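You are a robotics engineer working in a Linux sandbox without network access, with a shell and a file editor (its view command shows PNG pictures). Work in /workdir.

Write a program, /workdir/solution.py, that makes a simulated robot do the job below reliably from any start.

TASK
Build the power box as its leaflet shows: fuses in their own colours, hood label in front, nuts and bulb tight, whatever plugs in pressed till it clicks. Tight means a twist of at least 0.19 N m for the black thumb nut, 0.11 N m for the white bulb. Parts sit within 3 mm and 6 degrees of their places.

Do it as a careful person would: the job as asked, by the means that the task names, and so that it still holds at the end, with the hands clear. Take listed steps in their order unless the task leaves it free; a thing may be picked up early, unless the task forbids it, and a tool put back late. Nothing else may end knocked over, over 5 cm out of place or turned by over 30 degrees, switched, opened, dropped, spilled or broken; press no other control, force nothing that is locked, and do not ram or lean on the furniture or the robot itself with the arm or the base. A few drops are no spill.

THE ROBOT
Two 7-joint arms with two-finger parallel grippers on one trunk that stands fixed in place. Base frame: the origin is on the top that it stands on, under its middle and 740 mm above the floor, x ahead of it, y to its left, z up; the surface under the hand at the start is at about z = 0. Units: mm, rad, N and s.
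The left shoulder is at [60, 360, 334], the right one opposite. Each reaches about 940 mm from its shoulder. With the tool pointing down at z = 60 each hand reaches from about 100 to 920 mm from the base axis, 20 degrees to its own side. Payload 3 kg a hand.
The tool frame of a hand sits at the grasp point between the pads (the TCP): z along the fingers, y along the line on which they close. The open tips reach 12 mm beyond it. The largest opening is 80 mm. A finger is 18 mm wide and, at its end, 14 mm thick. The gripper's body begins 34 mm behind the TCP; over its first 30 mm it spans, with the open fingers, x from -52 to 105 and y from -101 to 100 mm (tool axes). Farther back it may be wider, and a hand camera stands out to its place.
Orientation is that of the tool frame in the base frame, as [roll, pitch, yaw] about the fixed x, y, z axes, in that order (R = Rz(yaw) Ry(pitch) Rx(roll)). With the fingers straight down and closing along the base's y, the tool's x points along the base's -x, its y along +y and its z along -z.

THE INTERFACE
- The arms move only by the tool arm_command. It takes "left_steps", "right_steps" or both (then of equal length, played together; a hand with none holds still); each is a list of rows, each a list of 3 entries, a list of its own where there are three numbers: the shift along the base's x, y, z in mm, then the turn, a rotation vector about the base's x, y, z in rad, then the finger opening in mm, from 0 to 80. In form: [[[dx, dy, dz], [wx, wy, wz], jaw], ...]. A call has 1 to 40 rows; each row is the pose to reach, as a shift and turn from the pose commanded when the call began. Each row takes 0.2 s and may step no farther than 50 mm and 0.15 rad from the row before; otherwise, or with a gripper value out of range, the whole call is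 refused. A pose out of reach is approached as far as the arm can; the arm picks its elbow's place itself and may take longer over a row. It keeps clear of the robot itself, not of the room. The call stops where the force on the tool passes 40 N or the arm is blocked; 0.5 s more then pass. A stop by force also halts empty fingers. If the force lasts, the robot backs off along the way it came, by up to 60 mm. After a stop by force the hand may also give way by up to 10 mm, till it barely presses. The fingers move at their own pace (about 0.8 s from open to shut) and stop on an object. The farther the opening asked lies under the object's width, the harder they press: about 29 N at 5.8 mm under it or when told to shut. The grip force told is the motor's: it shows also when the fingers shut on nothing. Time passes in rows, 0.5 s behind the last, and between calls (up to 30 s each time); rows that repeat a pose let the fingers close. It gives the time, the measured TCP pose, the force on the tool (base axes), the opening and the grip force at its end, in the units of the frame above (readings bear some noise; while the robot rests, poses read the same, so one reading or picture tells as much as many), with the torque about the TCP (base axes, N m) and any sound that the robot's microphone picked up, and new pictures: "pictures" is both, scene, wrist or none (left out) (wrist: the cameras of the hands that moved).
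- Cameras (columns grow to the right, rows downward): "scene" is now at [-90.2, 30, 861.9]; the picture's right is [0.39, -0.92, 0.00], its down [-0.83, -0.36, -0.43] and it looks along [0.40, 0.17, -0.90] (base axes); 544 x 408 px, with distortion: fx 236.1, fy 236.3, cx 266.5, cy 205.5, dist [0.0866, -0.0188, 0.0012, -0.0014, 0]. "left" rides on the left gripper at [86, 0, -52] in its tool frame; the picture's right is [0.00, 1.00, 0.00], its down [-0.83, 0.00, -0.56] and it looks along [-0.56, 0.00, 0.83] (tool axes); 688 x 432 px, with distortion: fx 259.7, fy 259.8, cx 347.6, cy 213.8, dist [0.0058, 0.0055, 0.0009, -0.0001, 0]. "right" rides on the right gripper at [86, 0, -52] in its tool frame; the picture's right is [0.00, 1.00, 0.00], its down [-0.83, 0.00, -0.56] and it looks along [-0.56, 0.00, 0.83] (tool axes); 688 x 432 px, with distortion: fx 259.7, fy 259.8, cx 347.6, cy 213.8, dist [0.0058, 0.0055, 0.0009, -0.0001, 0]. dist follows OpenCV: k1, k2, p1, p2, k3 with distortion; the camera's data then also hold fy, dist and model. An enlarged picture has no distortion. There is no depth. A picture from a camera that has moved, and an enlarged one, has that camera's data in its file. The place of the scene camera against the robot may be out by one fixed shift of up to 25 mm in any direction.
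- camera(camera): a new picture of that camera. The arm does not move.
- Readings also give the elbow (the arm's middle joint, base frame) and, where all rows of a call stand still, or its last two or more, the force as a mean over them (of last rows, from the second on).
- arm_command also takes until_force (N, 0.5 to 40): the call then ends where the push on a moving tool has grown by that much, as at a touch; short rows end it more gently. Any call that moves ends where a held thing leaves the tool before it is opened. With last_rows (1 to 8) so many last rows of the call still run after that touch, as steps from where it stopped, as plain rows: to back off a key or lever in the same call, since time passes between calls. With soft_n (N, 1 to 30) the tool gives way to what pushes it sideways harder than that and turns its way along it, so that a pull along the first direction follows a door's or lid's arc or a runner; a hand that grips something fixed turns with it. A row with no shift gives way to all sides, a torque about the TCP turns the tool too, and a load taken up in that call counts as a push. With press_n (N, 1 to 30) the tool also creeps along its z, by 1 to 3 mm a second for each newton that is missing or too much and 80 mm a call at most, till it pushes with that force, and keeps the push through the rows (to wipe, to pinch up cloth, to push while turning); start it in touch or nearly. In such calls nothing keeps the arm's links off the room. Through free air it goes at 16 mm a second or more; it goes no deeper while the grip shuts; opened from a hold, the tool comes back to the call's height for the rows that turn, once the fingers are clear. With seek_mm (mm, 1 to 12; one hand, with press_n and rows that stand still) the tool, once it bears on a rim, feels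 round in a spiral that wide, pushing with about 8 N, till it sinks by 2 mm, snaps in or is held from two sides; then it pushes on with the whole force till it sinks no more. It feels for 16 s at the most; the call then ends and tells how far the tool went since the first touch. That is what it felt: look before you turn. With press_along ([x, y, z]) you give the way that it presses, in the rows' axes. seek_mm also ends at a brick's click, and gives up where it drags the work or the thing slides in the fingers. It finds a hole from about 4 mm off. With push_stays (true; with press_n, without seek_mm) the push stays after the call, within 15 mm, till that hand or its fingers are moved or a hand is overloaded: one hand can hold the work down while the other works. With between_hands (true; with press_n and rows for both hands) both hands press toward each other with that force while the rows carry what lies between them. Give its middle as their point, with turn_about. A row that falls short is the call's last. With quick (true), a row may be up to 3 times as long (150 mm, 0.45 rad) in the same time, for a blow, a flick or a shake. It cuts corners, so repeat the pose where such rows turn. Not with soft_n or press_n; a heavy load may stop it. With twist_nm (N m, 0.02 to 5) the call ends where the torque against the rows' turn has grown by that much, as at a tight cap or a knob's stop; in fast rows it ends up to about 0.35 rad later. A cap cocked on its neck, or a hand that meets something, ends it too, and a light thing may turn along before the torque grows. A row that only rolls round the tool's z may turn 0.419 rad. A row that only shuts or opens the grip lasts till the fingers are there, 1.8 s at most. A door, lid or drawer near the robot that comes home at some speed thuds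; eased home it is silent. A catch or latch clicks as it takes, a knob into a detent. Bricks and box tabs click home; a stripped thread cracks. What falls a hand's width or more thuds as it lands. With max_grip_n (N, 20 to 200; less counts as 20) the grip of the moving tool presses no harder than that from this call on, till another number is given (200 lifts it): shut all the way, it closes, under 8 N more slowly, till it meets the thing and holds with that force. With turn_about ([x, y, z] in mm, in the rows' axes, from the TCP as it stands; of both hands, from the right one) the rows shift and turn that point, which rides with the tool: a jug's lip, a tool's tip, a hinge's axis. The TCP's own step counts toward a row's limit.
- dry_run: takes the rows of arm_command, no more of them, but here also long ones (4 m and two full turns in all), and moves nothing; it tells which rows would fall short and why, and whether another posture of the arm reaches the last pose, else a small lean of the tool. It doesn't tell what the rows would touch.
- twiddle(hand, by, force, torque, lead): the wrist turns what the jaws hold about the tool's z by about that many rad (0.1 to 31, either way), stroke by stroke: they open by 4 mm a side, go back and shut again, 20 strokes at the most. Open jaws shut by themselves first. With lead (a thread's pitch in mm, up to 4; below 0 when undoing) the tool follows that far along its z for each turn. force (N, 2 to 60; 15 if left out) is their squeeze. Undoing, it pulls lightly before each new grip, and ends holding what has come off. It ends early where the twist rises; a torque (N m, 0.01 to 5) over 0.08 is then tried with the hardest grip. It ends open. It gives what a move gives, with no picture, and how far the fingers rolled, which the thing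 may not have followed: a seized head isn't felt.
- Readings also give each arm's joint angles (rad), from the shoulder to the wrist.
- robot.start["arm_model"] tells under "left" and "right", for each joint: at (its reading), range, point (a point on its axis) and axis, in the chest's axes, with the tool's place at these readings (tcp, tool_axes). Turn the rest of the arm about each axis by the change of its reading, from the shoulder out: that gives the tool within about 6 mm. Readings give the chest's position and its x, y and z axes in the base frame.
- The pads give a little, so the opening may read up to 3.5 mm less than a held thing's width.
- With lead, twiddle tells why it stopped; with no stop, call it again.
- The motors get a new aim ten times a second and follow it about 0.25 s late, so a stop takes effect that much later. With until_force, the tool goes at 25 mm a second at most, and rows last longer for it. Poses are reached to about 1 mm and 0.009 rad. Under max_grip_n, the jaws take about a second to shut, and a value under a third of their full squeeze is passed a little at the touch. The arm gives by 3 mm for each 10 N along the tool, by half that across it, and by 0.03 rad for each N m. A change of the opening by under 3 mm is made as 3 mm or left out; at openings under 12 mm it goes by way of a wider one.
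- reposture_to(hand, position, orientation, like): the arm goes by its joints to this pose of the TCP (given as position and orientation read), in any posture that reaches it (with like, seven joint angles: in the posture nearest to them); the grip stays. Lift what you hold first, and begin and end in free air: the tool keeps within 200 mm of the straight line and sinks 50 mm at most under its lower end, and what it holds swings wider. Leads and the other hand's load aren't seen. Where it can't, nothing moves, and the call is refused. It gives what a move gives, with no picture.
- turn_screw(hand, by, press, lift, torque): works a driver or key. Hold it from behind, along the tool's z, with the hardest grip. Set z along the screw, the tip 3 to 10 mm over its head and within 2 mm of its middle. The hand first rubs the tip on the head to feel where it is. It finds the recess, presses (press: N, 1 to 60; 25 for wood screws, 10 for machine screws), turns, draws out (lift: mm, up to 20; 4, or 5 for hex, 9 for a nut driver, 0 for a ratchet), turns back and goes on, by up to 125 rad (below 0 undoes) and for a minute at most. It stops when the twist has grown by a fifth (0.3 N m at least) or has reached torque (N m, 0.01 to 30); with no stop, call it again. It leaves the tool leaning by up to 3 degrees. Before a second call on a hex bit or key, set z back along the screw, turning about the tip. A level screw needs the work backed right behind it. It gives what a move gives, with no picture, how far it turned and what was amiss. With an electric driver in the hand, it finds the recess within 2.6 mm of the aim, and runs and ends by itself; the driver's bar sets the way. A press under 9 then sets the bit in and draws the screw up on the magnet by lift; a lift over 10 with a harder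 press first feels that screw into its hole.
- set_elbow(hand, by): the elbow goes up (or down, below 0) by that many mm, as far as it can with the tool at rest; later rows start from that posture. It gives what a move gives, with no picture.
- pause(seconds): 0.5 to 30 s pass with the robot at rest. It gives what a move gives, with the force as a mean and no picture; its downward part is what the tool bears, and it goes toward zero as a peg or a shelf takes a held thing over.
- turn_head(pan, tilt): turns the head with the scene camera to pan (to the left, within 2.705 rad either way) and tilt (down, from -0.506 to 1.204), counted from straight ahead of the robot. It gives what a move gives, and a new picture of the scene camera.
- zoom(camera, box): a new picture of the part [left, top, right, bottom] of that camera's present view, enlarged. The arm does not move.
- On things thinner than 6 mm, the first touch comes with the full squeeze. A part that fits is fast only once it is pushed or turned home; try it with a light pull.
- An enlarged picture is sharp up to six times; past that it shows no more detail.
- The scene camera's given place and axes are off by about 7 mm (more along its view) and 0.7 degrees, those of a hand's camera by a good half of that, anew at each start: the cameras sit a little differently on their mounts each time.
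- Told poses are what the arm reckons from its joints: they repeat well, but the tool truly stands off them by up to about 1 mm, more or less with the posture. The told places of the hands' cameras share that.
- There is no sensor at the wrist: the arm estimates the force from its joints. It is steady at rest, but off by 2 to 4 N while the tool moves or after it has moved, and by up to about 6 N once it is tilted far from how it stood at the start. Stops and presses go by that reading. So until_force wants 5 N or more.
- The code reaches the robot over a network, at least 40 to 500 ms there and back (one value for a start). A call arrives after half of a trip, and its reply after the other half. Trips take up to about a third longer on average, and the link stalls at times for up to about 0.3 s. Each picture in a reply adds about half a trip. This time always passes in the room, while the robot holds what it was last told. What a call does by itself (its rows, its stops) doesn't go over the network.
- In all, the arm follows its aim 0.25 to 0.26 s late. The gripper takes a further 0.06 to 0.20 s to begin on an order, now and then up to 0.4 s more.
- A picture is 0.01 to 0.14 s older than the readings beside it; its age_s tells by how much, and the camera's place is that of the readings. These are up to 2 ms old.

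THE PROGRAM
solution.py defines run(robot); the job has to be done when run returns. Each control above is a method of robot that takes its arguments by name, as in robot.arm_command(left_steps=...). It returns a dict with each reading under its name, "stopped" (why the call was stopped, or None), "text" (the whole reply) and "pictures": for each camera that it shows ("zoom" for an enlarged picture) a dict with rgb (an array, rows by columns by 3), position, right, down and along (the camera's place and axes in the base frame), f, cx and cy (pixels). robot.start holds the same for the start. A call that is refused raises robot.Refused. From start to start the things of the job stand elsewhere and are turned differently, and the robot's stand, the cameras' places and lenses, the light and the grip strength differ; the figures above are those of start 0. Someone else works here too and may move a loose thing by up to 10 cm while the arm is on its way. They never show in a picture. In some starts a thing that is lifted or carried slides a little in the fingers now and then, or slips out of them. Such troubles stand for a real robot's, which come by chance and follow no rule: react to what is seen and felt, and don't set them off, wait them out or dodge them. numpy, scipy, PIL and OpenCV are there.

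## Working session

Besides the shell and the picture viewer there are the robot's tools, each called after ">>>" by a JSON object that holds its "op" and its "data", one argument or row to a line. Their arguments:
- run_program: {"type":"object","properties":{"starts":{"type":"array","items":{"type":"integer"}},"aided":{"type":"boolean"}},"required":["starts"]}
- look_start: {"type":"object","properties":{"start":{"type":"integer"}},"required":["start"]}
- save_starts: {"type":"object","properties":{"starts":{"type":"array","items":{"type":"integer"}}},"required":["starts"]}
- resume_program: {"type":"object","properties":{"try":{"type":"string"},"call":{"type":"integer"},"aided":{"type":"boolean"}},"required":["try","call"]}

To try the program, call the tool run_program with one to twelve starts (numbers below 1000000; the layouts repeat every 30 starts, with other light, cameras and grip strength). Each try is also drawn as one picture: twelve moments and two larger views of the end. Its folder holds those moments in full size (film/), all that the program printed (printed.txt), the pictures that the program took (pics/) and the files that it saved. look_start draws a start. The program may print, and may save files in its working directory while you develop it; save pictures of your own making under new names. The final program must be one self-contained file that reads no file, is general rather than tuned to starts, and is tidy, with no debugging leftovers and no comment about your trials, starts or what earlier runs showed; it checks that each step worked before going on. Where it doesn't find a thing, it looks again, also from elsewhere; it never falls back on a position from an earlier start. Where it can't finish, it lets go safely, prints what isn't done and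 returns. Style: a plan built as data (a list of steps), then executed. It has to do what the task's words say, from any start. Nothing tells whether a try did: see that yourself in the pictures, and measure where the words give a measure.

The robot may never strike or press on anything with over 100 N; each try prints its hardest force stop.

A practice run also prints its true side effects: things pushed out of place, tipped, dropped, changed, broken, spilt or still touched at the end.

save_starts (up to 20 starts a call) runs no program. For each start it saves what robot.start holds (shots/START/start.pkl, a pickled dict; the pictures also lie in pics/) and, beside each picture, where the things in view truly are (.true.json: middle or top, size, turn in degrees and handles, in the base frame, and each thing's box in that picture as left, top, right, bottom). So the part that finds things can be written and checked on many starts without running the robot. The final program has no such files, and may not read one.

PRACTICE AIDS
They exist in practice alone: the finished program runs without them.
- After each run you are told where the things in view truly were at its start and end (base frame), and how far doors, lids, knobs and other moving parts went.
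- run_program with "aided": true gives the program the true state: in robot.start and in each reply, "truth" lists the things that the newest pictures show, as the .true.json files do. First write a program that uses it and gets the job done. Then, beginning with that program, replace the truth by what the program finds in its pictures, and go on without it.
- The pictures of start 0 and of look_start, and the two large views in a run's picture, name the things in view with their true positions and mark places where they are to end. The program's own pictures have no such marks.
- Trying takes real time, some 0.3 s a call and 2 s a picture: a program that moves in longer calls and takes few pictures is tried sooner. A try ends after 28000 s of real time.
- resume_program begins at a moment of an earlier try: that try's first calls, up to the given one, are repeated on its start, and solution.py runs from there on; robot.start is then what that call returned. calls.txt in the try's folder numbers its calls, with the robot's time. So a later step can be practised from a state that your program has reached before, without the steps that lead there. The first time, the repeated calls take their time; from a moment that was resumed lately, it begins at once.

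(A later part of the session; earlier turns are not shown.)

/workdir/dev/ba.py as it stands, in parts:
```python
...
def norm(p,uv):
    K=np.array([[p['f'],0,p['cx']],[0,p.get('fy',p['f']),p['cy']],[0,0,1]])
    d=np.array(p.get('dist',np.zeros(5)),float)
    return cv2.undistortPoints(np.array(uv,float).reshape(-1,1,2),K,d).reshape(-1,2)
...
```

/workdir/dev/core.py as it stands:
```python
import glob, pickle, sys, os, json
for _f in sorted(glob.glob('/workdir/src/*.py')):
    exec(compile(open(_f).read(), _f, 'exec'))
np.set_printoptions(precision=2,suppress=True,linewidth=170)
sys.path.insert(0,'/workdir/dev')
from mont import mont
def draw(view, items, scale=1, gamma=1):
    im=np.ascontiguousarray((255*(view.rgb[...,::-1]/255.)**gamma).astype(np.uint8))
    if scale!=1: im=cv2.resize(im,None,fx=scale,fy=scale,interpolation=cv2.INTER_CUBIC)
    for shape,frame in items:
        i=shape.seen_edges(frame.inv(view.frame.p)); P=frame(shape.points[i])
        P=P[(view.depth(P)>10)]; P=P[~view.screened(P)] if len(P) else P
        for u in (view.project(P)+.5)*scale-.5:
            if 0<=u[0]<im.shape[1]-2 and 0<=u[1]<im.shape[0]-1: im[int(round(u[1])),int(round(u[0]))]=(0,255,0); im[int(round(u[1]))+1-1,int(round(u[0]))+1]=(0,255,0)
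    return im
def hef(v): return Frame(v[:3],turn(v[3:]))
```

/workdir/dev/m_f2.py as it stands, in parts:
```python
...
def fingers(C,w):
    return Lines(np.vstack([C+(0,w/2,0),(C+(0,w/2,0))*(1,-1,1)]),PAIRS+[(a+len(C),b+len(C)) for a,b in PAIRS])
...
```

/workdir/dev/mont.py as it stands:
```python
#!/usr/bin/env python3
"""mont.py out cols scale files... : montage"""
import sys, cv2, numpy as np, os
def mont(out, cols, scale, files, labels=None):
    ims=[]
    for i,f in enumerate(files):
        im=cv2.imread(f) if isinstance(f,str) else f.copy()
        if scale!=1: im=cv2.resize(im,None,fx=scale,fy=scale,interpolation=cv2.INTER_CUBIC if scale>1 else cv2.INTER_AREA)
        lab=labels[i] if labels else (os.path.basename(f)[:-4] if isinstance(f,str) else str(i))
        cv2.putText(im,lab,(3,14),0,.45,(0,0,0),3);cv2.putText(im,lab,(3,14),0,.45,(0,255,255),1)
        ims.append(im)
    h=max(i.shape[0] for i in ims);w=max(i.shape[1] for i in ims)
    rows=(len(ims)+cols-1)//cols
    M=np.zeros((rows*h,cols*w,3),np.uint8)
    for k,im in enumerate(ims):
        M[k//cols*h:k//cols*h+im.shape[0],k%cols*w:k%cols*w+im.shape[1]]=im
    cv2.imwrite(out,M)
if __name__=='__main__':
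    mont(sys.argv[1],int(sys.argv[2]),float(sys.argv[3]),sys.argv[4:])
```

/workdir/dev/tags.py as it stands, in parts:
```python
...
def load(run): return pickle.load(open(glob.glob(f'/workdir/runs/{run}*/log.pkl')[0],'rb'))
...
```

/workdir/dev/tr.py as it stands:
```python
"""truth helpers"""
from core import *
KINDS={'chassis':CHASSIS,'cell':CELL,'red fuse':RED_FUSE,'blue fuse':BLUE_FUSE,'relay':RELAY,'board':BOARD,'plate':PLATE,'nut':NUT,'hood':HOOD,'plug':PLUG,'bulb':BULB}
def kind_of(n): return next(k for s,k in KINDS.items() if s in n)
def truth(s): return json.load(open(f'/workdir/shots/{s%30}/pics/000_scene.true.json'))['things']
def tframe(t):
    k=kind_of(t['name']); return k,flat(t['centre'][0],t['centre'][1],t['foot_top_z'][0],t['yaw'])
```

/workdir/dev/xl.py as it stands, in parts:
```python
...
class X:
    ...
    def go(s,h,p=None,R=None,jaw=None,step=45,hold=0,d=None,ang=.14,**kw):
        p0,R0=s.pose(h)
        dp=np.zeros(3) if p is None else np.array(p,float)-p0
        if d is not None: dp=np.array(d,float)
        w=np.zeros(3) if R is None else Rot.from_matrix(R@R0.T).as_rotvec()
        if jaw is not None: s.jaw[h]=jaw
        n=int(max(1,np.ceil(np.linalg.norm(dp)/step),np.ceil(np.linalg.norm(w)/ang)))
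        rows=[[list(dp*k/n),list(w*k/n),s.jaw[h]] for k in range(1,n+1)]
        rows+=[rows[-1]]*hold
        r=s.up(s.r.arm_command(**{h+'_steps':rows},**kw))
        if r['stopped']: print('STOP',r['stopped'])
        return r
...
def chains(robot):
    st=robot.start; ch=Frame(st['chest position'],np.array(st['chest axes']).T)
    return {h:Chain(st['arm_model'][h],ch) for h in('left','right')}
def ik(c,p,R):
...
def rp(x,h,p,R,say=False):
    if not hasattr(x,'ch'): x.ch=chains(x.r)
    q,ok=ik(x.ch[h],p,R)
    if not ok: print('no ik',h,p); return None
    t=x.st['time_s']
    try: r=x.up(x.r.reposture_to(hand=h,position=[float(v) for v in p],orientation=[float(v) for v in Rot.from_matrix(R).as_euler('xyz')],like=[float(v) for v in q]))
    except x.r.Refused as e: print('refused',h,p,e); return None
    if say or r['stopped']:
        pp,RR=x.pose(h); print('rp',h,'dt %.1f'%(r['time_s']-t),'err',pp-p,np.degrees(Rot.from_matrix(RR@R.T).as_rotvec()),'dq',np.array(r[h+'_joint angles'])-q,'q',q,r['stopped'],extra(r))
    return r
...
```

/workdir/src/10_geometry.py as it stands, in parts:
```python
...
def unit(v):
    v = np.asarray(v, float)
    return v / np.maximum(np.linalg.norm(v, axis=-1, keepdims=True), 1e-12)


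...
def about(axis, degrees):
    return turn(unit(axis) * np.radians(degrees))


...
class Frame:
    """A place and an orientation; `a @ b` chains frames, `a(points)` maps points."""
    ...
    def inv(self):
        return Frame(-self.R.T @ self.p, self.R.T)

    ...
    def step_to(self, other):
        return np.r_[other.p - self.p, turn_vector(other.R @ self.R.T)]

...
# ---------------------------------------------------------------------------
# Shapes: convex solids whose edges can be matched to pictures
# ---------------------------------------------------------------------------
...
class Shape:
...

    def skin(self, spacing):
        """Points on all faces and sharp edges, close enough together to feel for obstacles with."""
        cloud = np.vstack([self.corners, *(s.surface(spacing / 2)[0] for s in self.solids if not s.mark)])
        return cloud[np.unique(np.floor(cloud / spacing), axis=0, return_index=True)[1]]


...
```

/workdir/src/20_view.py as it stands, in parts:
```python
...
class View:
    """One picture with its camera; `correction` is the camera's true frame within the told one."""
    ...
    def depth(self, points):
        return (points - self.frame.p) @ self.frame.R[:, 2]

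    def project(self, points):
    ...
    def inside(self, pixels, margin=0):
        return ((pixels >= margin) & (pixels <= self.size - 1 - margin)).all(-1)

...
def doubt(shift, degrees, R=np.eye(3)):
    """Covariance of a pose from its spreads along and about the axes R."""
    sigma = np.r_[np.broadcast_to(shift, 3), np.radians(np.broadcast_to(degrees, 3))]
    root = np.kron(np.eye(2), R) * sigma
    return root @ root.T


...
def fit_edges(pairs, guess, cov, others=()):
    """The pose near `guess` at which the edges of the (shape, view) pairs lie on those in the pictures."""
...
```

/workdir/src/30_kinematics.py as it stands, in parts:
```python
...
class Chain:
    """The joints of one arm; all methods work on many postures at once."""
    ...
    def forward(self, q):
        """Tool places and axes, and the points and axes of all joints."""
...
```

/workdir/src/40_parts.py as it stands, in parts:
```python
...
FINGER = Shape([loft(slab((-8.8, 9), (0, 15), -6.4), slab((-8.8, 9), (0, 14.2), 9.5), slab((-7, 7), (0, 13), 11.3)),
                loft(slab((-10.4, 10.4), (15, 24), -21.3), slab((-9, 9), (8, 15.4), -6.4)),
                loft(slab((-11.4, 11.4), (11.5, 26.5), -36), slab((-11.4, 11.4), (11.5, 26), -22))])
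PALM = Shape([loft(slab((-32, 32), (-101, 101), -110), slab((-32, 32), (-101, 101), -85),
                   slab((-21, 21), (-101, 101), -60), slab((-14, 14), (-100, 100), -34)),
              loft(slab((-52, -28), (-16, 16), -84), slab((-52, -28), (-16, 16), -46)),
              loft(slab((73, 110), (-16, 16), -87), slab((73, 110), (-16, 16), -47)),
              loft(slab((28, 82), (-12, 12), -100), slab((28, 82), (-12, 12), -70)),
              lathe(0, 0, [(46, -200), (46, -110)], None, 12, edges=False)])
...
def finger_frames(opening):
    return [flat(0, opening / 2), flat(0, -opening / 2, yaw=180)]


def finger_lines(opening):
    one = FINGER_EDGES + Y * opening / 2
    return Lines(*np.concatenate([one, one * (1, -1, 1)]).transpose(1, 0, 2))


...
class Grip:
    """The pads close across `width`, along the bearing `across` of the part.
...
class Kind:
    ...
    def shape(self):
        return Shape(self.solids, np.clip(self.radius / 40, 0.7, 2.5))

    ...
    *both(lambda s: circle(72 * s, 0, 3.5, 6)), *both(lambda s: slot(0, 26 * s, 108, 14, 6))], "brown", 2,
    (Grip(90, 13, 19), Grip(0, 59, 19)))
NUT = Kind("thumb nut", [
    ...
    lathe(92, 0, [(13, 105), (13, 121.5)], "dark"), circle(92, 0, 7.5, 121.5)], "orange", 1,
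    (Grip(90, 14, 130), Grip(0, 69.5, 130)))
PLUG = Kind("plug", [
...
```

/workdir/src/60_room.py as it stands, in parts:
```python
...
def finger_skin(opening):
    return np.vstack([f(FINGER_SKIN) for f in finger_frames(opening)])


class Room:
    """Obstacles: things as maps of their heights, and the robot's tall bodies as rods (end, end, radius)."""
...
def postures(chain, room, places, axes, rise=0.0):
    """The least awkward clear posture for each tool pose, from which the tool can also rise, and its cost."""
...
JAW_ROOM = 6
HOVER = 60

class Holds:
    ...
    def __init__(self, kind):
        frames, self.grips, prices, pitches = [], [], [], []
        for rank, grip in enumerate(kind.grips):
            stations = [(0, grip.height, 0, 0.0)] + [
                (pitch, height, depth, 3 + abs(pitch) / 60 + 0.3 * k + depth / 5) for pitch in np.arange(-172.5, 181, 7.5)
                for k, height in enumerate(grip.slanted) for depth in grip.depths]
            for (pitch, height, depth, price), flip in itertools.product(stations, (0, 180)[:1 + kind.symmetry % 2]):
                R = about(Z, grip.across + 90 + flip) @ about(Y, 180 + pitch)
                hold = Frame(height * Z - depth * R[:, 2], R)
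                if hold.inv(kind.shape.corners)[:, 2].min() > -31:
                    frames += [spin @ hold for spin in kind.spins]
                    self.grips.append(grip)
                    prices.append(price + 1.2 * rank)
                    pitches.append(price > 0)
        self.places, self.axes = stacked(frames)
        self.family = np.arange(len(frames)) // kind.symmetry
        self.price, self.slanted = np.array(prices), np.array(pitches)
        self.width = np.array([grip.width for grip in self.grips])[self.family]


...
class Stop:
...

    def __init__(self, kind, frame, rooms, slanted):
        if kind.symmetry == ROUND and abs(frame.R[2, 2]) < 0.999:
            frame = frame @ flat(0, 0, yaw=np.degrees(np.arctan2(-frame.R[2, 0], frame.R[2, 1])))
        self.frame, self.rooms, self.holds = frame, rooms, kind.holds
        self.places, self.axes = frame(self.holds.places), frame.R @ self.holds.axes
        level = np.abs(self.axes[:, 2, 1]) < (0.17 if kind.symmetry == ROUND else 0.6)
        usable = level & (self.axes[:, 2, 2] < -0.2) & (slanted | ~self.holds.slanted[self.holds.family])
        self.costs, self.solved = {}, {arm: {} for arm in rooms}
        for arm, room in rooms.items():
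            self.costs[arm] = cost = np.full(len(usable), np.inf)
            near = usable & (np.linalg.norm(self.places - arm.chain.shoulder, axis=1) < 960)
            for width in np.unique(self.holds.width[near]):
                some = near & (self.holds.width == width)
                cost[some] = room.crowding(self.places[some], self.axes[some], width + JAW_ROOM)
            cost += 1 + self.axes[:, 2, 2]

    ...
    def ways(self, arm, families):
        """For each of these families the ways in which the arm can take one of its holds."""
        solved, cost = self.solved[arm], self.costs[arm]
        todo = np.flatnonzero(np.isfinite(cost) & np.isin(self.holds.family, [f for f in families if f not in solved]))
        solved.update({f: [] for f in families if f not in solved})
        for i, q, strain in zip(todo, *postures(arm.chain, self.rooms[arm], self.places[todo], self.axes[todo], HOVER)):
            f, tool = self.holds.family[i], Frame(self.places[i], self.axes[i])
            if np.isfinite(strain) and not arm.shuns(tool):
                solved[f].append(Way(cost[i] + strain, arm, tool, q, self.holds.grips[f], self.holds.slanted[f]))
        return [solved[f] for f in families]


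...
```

```bash
cd /workdir && python - <<'EOF'
s=open('src/10_geometry.py').read()
s=s.replace('''    def skin(self, spacing):''','''    def gap(self, points):
        """Roughly the least distance of the points from this shape; below zero if one lies inside."""
        return min((points @ planes[:, :3].T - planes[:, 3]).max(1).min() for planes, _, _ in self.bodies)

    def skin(self, spacing):''')
open('src/10_geometry.py','w').write(s)
s=open('src/60_room.py').read()
s=s.replace('''                if hold.inv(kind.shape.corners)[:, 2].min() > -31:
''','''                if PALM.gap(hold.inv(kind.skin)) > 3 and kind.shape.gap(hold(finger_skin(grip.width + 3))) > 1:
''')
s=s.replace("def __init__(self, kind, frame, rooms, slanted):","def __init__(self, kind, frame, rooms, slanted, rise=HOVER):")
s=s.replace("self.frame, self.rooms, self.holds = frame, rooms, kind.holds","self.frame, self.rooms, self.holds, self.rise = frame, rooms, kind.holds, rise")
s=s.replace("        for i, q, strain in zip(todo, *postures(arm.chain, self.rooms[arm], self.places[todo], self.axes[todo], HOVER)):","        found = postures(arm.chain, self.rooms[arm], self.places[todo], self.axes[todo], self.rise)\n        for i, q, strain in zip(todo, *found):")
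s=s.replace("HOVER = 60","HOVER = 50")
open('src/60_room.py','w').write(s)
s=open('src/40_parts.py').read()
s=s.replace("(Grip(90, 13, 19), Grip(0, 59, 19)))","(Grip(90, 13, 19, (21,), (0, 2)), Grip(0, 59, 19, (21,), (0, 2))))")
s=s.replace("(Grip(90, 14, 130), Grip(0, 69.5, 130)))","(Grip(90, 14, 130, (129,), (0, 4)), Grip(0, 69.5, 130, (129,), (0, 4))))")
open('src/40_parts.py','w').write(s)
EOF
cat > src/70_arm.py <<'EOF'


# ---------------------------------------------------------------------------
# The arms
# ---------------------------------------------------------------------------

class Setback(Exception):
    """A step didn't go as planned; it may be tried again after a fresh look."""


def listed(values):
    return [float(v) for v in values]


class Arm:
    """One arm with its gripper and camera. `readings` is shared by both arms and kept up to date."""

    def __init__(self, robot, readings, side):
        self.robot, self.readings, self.side = robot, readings, side
        self.sign = 1 if side == "left" else -1
        chest = Frame(readings["chest position"], np.array(readings["chest axes"]).T)
        self.chain = Chain(readings["arm_model"][side], chest)
        self.lens = View(readings["pictures"][side])
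        self.mount, self.correction = self.tool.inv @ self.lens.told, Frame()
        self.jaw, self.parked, self.shunned = 80.0, False, []

    @property
    def tool(self):
        angles = self.readings[f"{self.side}_orientation"]
        return Frame(self.readings[f"{self.side}_position"], Rotation.from_euler("xyz", angles).as_matrix())

    @property
    def q(self):
        return np.array(self.readings[f"{self.side}_joint angles"])

    @property
    def opening(self):
        return self.readings[f"{self.side}_gripper_width"]

    @property
    def force(self):
        return np.array(self.readings[f"{self.side}_contact_force"])

    @property
    def camera(self):
        """The camera's frame within the tool's."""
        return self.mount @ self.correction

    def rods(self, standing):
        """This arm's column, and its links too if it is `standing` by while the other one moves."""
        shoulder = self.chain.shoulder
        rods = [(shoulder * (1, 1, 0.2), shoulder, 66)]
        if standing:
            (p,), (R,), (points,), (axes,) = self.chain.forward(self.q[None])
            rods += [(shoulder - 60 * axes[1], shoulder + 60 * axes[1], 65), (shoulder, points[2], 75),
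                     (points[3], points[4], 110), (p - 200 * R[:, 2], p - 60 * R[:, 2], 120)]
        return rods

    def shuns(self, tool):
        """Whether the arm has failed to get to such a pose before."""
        return any(np.linalg.norm(tool.p - other.p) < 12 and np.linalg.norm(other.step_to(tool)[3:]) < 0.2
                   for other in self.shunned)

    def order(self, control, **arguments):
        reply = getattr(self.robot, control)(**arguments)
        self.readings.update(reply)
        return reply

    def rows(self, steps, **options):
        rows = [[listed(step[:3]), listed(step[3:]), float(self.jaw)] for step in steps]
        return self.order("arm_command", **{f"{self.side}_steps": rows}, **options)

    def glide(self, goal, stride=40, **options):
        """Moves in a straight line, by at most `stride` mm a row."""
        step = self.tool.step_to(goal)
        count = int(np.clip(np.ceil(max(np.linalg.norm(step[:3]) / stride, np.linalg.norm(step[3:]) / 0.12)), 1, 40))
        return self.rows([step * (k + 1) / count for k in range(count)], **options)

    def set_jaw(self, opening):
        self.jaw = np.clip(opening, 0, 80)
        return self.rows([np.zeros(6)])

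    def swing(self, q, goal=None):
        """Goes by the joints to a posture, or to the pose `goal` in the posture nearest to it."""
        if goal is None:
            (p,), (R,), _, _ = self.chain.forward(q[None])
            goal = Frame(p, R)
        self.parked = False
        return self.order("reposture_to", hand=self.side, position=listed(goal.p), like=listed(q),
                          orientation=listed(Rotation.from_matrix(goal.R).as_euler("xyz")))

    def zoom(self, low, high):
        """An enlarged picture that holds at least the pixels between the two corners."""
        size = self.lens.size
        half = size / 2 * np.clip(((high - low) / size).max(), 1 / 6, 1)
        middle = np.clip((low + high) / 2, half, size - half)
        box = [int(round(v)) for v in (*(middle - half), *(middle + half))]
        return self.robot.zoom(camera=self.side, box=box)["pictures"]["zoom"]

    def view(self, picture):
        view = View(picture, self.correction)
        view.screens = [(FINGER, self.tool @ frame) for frame in finger_frames(self.opening)]
        return view

    def look(self, points, border=12):
        """A view of these points, with so many mm around them."""
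        self.lens.frame = self.tool @ self.camera
        pixels = np.clip(self.lens.project(points), 0, self.lens.size)
        pad = border * self.lens.focal[0] / max(self.lens.depth(points).mean(), 60)
        return self.view(self.zoom(pixels.min(0) - pad, pixels.max(0) + pad))

    def panorama(self, tiles):
        """The camera's whole view, put together from tiles x tiles enlarged pictures."""
        whole = self.robot.camera(camera=self.side)["pictures"][self.side]
        size = self.lens.size * tiles
        picture = dict(whole, rgb=cv2.resize(whole["rgb"], tuple(size)), dist=np.zeros(5), f=whole["f"] * tiles,
                       fy=whole["f"] * tiles, cx=(whole["cx"] + 0.5) * tiles - 0.5, cy=(whole["cy"] + 0.5) * tiles - 0.5)
        for corner in itertools.product(range(tiles), repeat=2):
            low = self.lens.size * corner / tiles
            tile = self.zoom(low - 3, low + self.lens.size / tiles + 3)
            scale = picture["f"] / tile["f"]
            warp = np.array([[scale, 0, picture["cx"] - scale * tile["cx"]], [0, scale, picture["cy"] - scale * tile["cy"]]])
            cv2.warpAffine(tile["rgb"], warp, tuple(size), picture["rgb"], borderMode=cv2.BORDER_TRANSPARENT)
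        return self.view(picture)

    def calibrate(self):
        """Finds where the camera truly sits on the gripper from pictures of the fingers."""
        pairs = []
        for opening in (80, 16):
            self.set_jaw(opening)
            lines = finger_lines(self.opening)
            for points in np.split(self.tool(lines.points), 2 if opening > 40 else 1):
                view = self.look(points, 10)
                view.frame, view.screens = self.tool.inv @ view.told, []
                pairs.append((lines, view))
        fit = fit_edges(pairs, Frame(), doubt(4.5, 0.35))
        if fit.support > 0.6:
            self.correction = self.mount.inv @ fit.frame.inv @ self.mount
        return fit.support > 0.6

    def facing(self, eye, target, bearing):
        """The tool pose that aims the camera from `eye` at `target`, with the fingers toward the bearing."""
        along = unit(np.subtract(target, eye))
        right = unit(np.cross(about(Z, bearing)[:, 0], along))
        return Frame(eye, np.c_[right, np.cross(along, right), along]) @ self.camera.inv
EOF
cat > solution.py <<'EOF'
import sys; sys.path.insert(0,'/workdir/dev')
from core import *
def run(robot):
    rd=dict(robot.start); arms=[Arm(robot,rd,s) for s in('left','right')]; out={}
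    for a in arms:
        a.glide(Frame((a.tool.p[0]-20,a.tool.p[1],400),a.tool.R))
    for a in arms:
        eye=np.array([320,300*a.sign,560.]); g=a.facing(eye,eye-Z,0)
        q,c=postures(a.chain,Room([],[]),g.p[None],g.R[None]); a.swing(q[0],g)
        ok=a.calibrate(); print(ok,a.correction.p,end=' ')
    for a in arms:
        v=a.panorama(3); out[a.side]=v
    pickle.dump({k:dict(v.__dict__,screens=[f.__dict__ for s,f in v.screens],frame=v.frame.__dict__,told=v.told.__dict__) for k,v in out.items()},open('pano.pkl','wb'))
EOF
```

```text
(no output)
```

>>> {"op": "run_program", "data": {
  "starts": [21,34]
}}

```text
start 21: the program ran to its end; ended at 15 s after 34 calls; force stops 0; side effects: none; picture: runs/010_start21/film.png
truly, at the start (base frame, mm): power box chassis middle [218.0, 111.0, 51.0], turned 176.0 degrees; large blue cell middle [237.0, -209.0, 34.0], turned -71.0 degrees; large blue cell middle [558.0, -294.0, 34.0], turned -50.0 degrees; large blue cell middle [539.0, -357.0, 34.0], turned -30.0 degrees; large blue cell middle [308.0, -87.0, 34.0], turned -39.0 degrees; large blue cell middle [240.0, -50.0, 34.0], turned -10.0 degrees; large blue cell middle [310.0, -248.0, 34.0], turned 2.0 degrees; contact plate middle [460.0, 205.0, 9.0], turned -73.0 degrees; red fuse middle [333.0, -200.0, 5.0], turned -12.0 degrees; blue fuse middle [434.0, -197.0, 25.0], turned -92.0 degrees; yellow relay middle [188.0, -98.0, 20.0], turned -83.0 degrees; charger board middle [430.0, -305.0, 34.0], turned -92.0 degrees; black thumb nut middle [481.0, -10.0, 8.0], turned -99.0 degrees; black thumb nut middle [428.0, 60.0, 8.0], turned -102.0 degrees; orange hood middle [364.0, 477.0, 68.0], turned -60.0 degrees; red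 isolator plug middle [407.0, -457.0, 21.0], turned 58.0 degrees
truly, at the end (base frame, mm): power box chassis middle [218.0, 111.0, 51.0], turned 176.0 degrees; large blue cell middle [237.0, -209.0, 34.0], turned -71.0 degrees; large blue cell middle [558.0, -294.0, 34.0], turned -50.0 degrees; large blue cell middle [539.0, -357.0, 34.0], turned -30.0 degrees; large blue cell middle [308.0, -87.0, 34.0], turned -39.0 degrees; large blue cell middle [240.0, -50.0, 34.0], turned -10.0 degrees; large blue cell middle [310.0, -248.0, 34.0], turned 2.0 degrees; contact plate middle [460.0, 205.0, 9.0], turned -73.0 degrees; red fuse middle [333.0, -200.0, 5.0], turned -12.0 degrees; blue fuse middle [434.0, -197.0, 25.0], turned -92.0 degrees; yellow relay middle [188.0, -98.0, 20.0], turned -83.0 degrees; charger board middle [430.0, -305.0, 34.0], turned -92.0 degrees; black thumb nut middle [481.0, -10.0, 8.0], turned -99.0 degrees; black thumb nut middle [428.0, 60.0, 8.0], turned -102.0 degrees; orange hood middle [364.0, 477.0, 68.0], turned -60.0 degrees; red isolator plug middle [407.0, -457.0, 21.0], turned 58.0 degrees
True [-3.26  1.16  4.07] True [-1.59 -1.76  2.11]

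start 34: the program ran to its end; ended at 15 s after 34 calls; force stops 0; side effects: none; picture: runs/010_start34/film.png
truly, at the start (base frame, mm): power box chassis middle [305.0, 250.0, 51.0], turned -90.0 degrees; large blue cell middle [170.0, 254.0, 34.0], turned 58.0 degrees; large blue cell middle [158.0, -39.0, 34.0], turned -2.0 degrees; large blue cell middle [503.0, -257.0, 34.0], turned 132.0 degrees; large blue cell middle [177.0, 183.0, 34.0], turned 99.0 degrees; large blue cell middle [138.0, 17.0, 34.0], turned -114.0 degrees; large blue cell middle [206.0, -94.0, 34.0], turned -32.0 degrees; contact plate middle [455.0, 419.0, 9.0], turned 104.0 degrees; red fuse middle [457.0, 95.0, 25.0], turned -91.0 degrees; blue fuse middle [456.0, -35.0, 26.0], turned -18.0 degrees; yellow relay middle [543.0, 22.0, 14.0], turned 47.0 degrees; charger board middle [455.0, -73.0, 34.0], turned -91.0 degrees; black thumb nut middle [458.0, 274.0, 8.0], turned -99.0 degrees; black thumb nut middle [422.0, 171.0, 8.0], turned -110.0 degrees; orange hood middle [280.0, 590.0, 68.0], turned -100.0 degrees; red isolator plug middle [381.0, -106.0, 21.0], turned 11.0 degrees
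truly, at the end (base frame, mm): power box chassis middle [305.0, 250.0, 51.0], turned -90.0 degrees; large blue cell middle [170.0, 254.0, 34.0], turned 58.0 degrees; large blue cell middle [158.0, -39.0, 34.0], turned -2.0 degrees; large blue cell middle [503.0, -257.0, 34.0], turned 132.0 degrees; large blue cell middle [177.0, 183.0, 34.0], turned 99.0 degrees; large blue cell middle [138.0, 17.0, 34.0], turned -114.0 degrees; large blue cell middle [206.0, -94.0, 34.0], turned -32.0 degrees; contact plate middle [455.0, 419.0, 9.0], turned 104.0 degrees; red fuse middle [457.0, 95.0, 25.0], turned -91.0 degrees; blue fuse middle [456.0, -35.0, 26.0], turned -18.0 degrees; yellow relay middle [543.0, 22.0, 14.0], turned 47.0 degrees; charger board middle [455.0, -73.0, 34.0], turned -91.0 degrees; black thumb nut middle [458.0, 274.0, 8.0], turned -99.0 degrees; black thumb nut middle [422.0, 171.0, 8.0], turned -110.0 degrees; orange hood middle [280.0, 590.0, 68.0], turned -100.0 degrees; red isolator plug middle [381.0, -106.0, 21.0], turned 11.0 degrees
True [-1.73  4.12  4.06] True [-3.37 -2.51  0.97]
```

```bash
cd /workdir/dev && cat > pano.py <<'EOF'
from tr import *
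def panos(d):
    out=[]
    for k,w in pickle.load(open(d+'/pano.pkl','rb')).items():
        v=View.__new__(View); v.__dict__.update(w); v.frame=Frame(**w['frame']); v.told=Frame(**w['told']); v.screens=[(FINGER,Frame(**f)) for f in w['screens']]; out.append(v)
    return out
EOF
rm -f v/a.png; python -c "
from pano import *
mont('v/a.png',2,.45,[v.rgb[...,::-1] for d in('010_start21','010_start34') for v in panos('/workdir/runs/'+d)])"
```

```text
(no output)
```

View /workdir/dev/v/a.png

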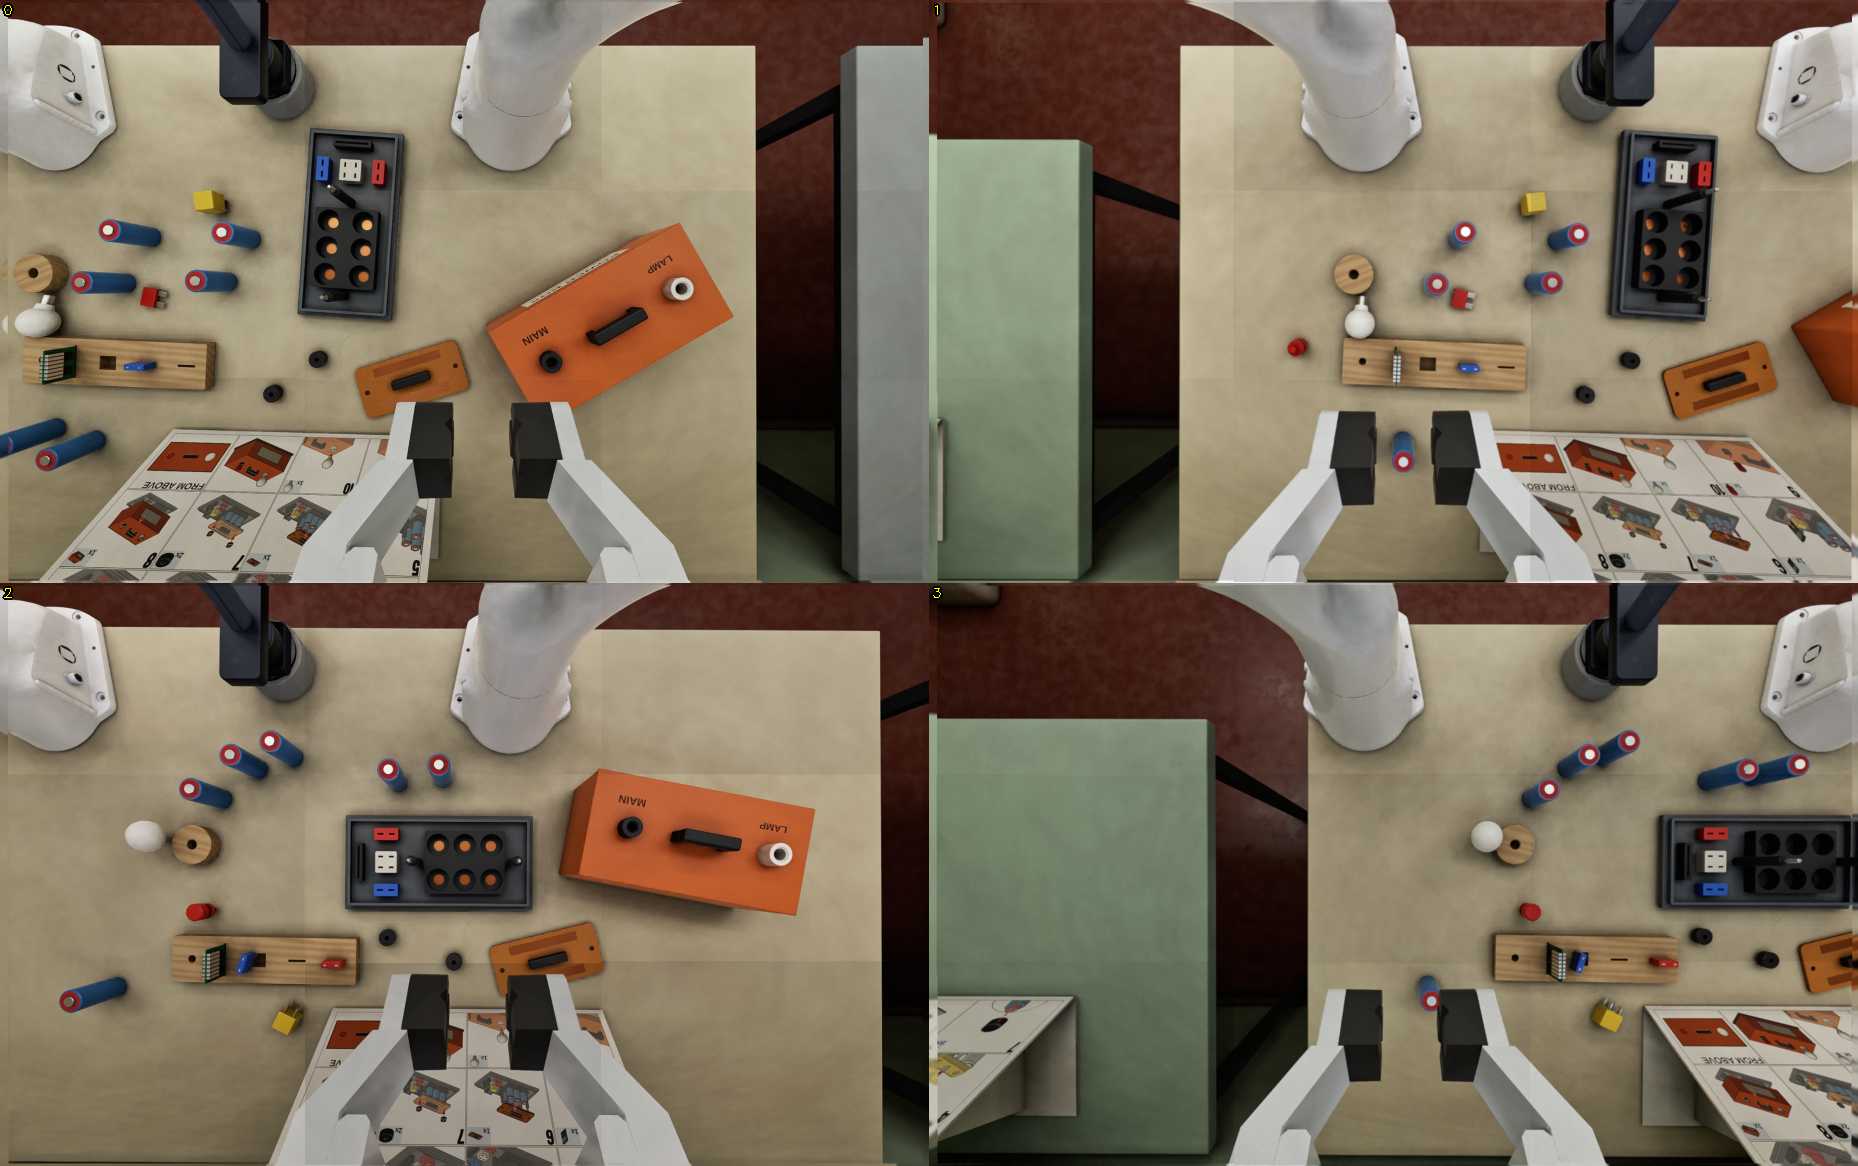

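```bash
cd /workdir && python - <<'EOF'
s=open('src/70_arm.py').read()
a=s.index('        whole = self.robot.camera'); b=s.index('        return self.view(picture)\n\n    def calibrate')
s=s[:a]+'''        size, picture = self.lens.size * tiles, None
        for corner in itertools.product(range(tiles), repeat=2):
            low = self.lens.size * corner / tiles
            tile = self.zoom(low - 3, low + self.lens.size / tiles + 3)
            focal = self.lens.focal[0] * tiles
            picture = picture or dict(tile, rgb=np.zeros((*size[::-1], 3), np.uint8), f=focal, fy=focal,
                                      cx=(size[0] - 1) / 2, cy=(size[1] - 1) / 2)
            scale = focal / tile["f"]
            warp = np.c_[scale * np.eye(2), (size - 1) / 2 - scale * np.array([tile["cx"], tile["cy"]])]
            cv2.warpAffine(tile["rgb"], warp, tuple(size), picture["rgb"], borderMode=cv2.BORDER_TRANSPARENT)
'''+s[b:]
open('src/70_arm.py','w').write(s)
s=open('solution.py').read().replace("[320,300*a.sign,560.]","[420,290*a.sign,590.]")
open('solution.py','w').write(s)
EOF
```

```text
(no output)
```

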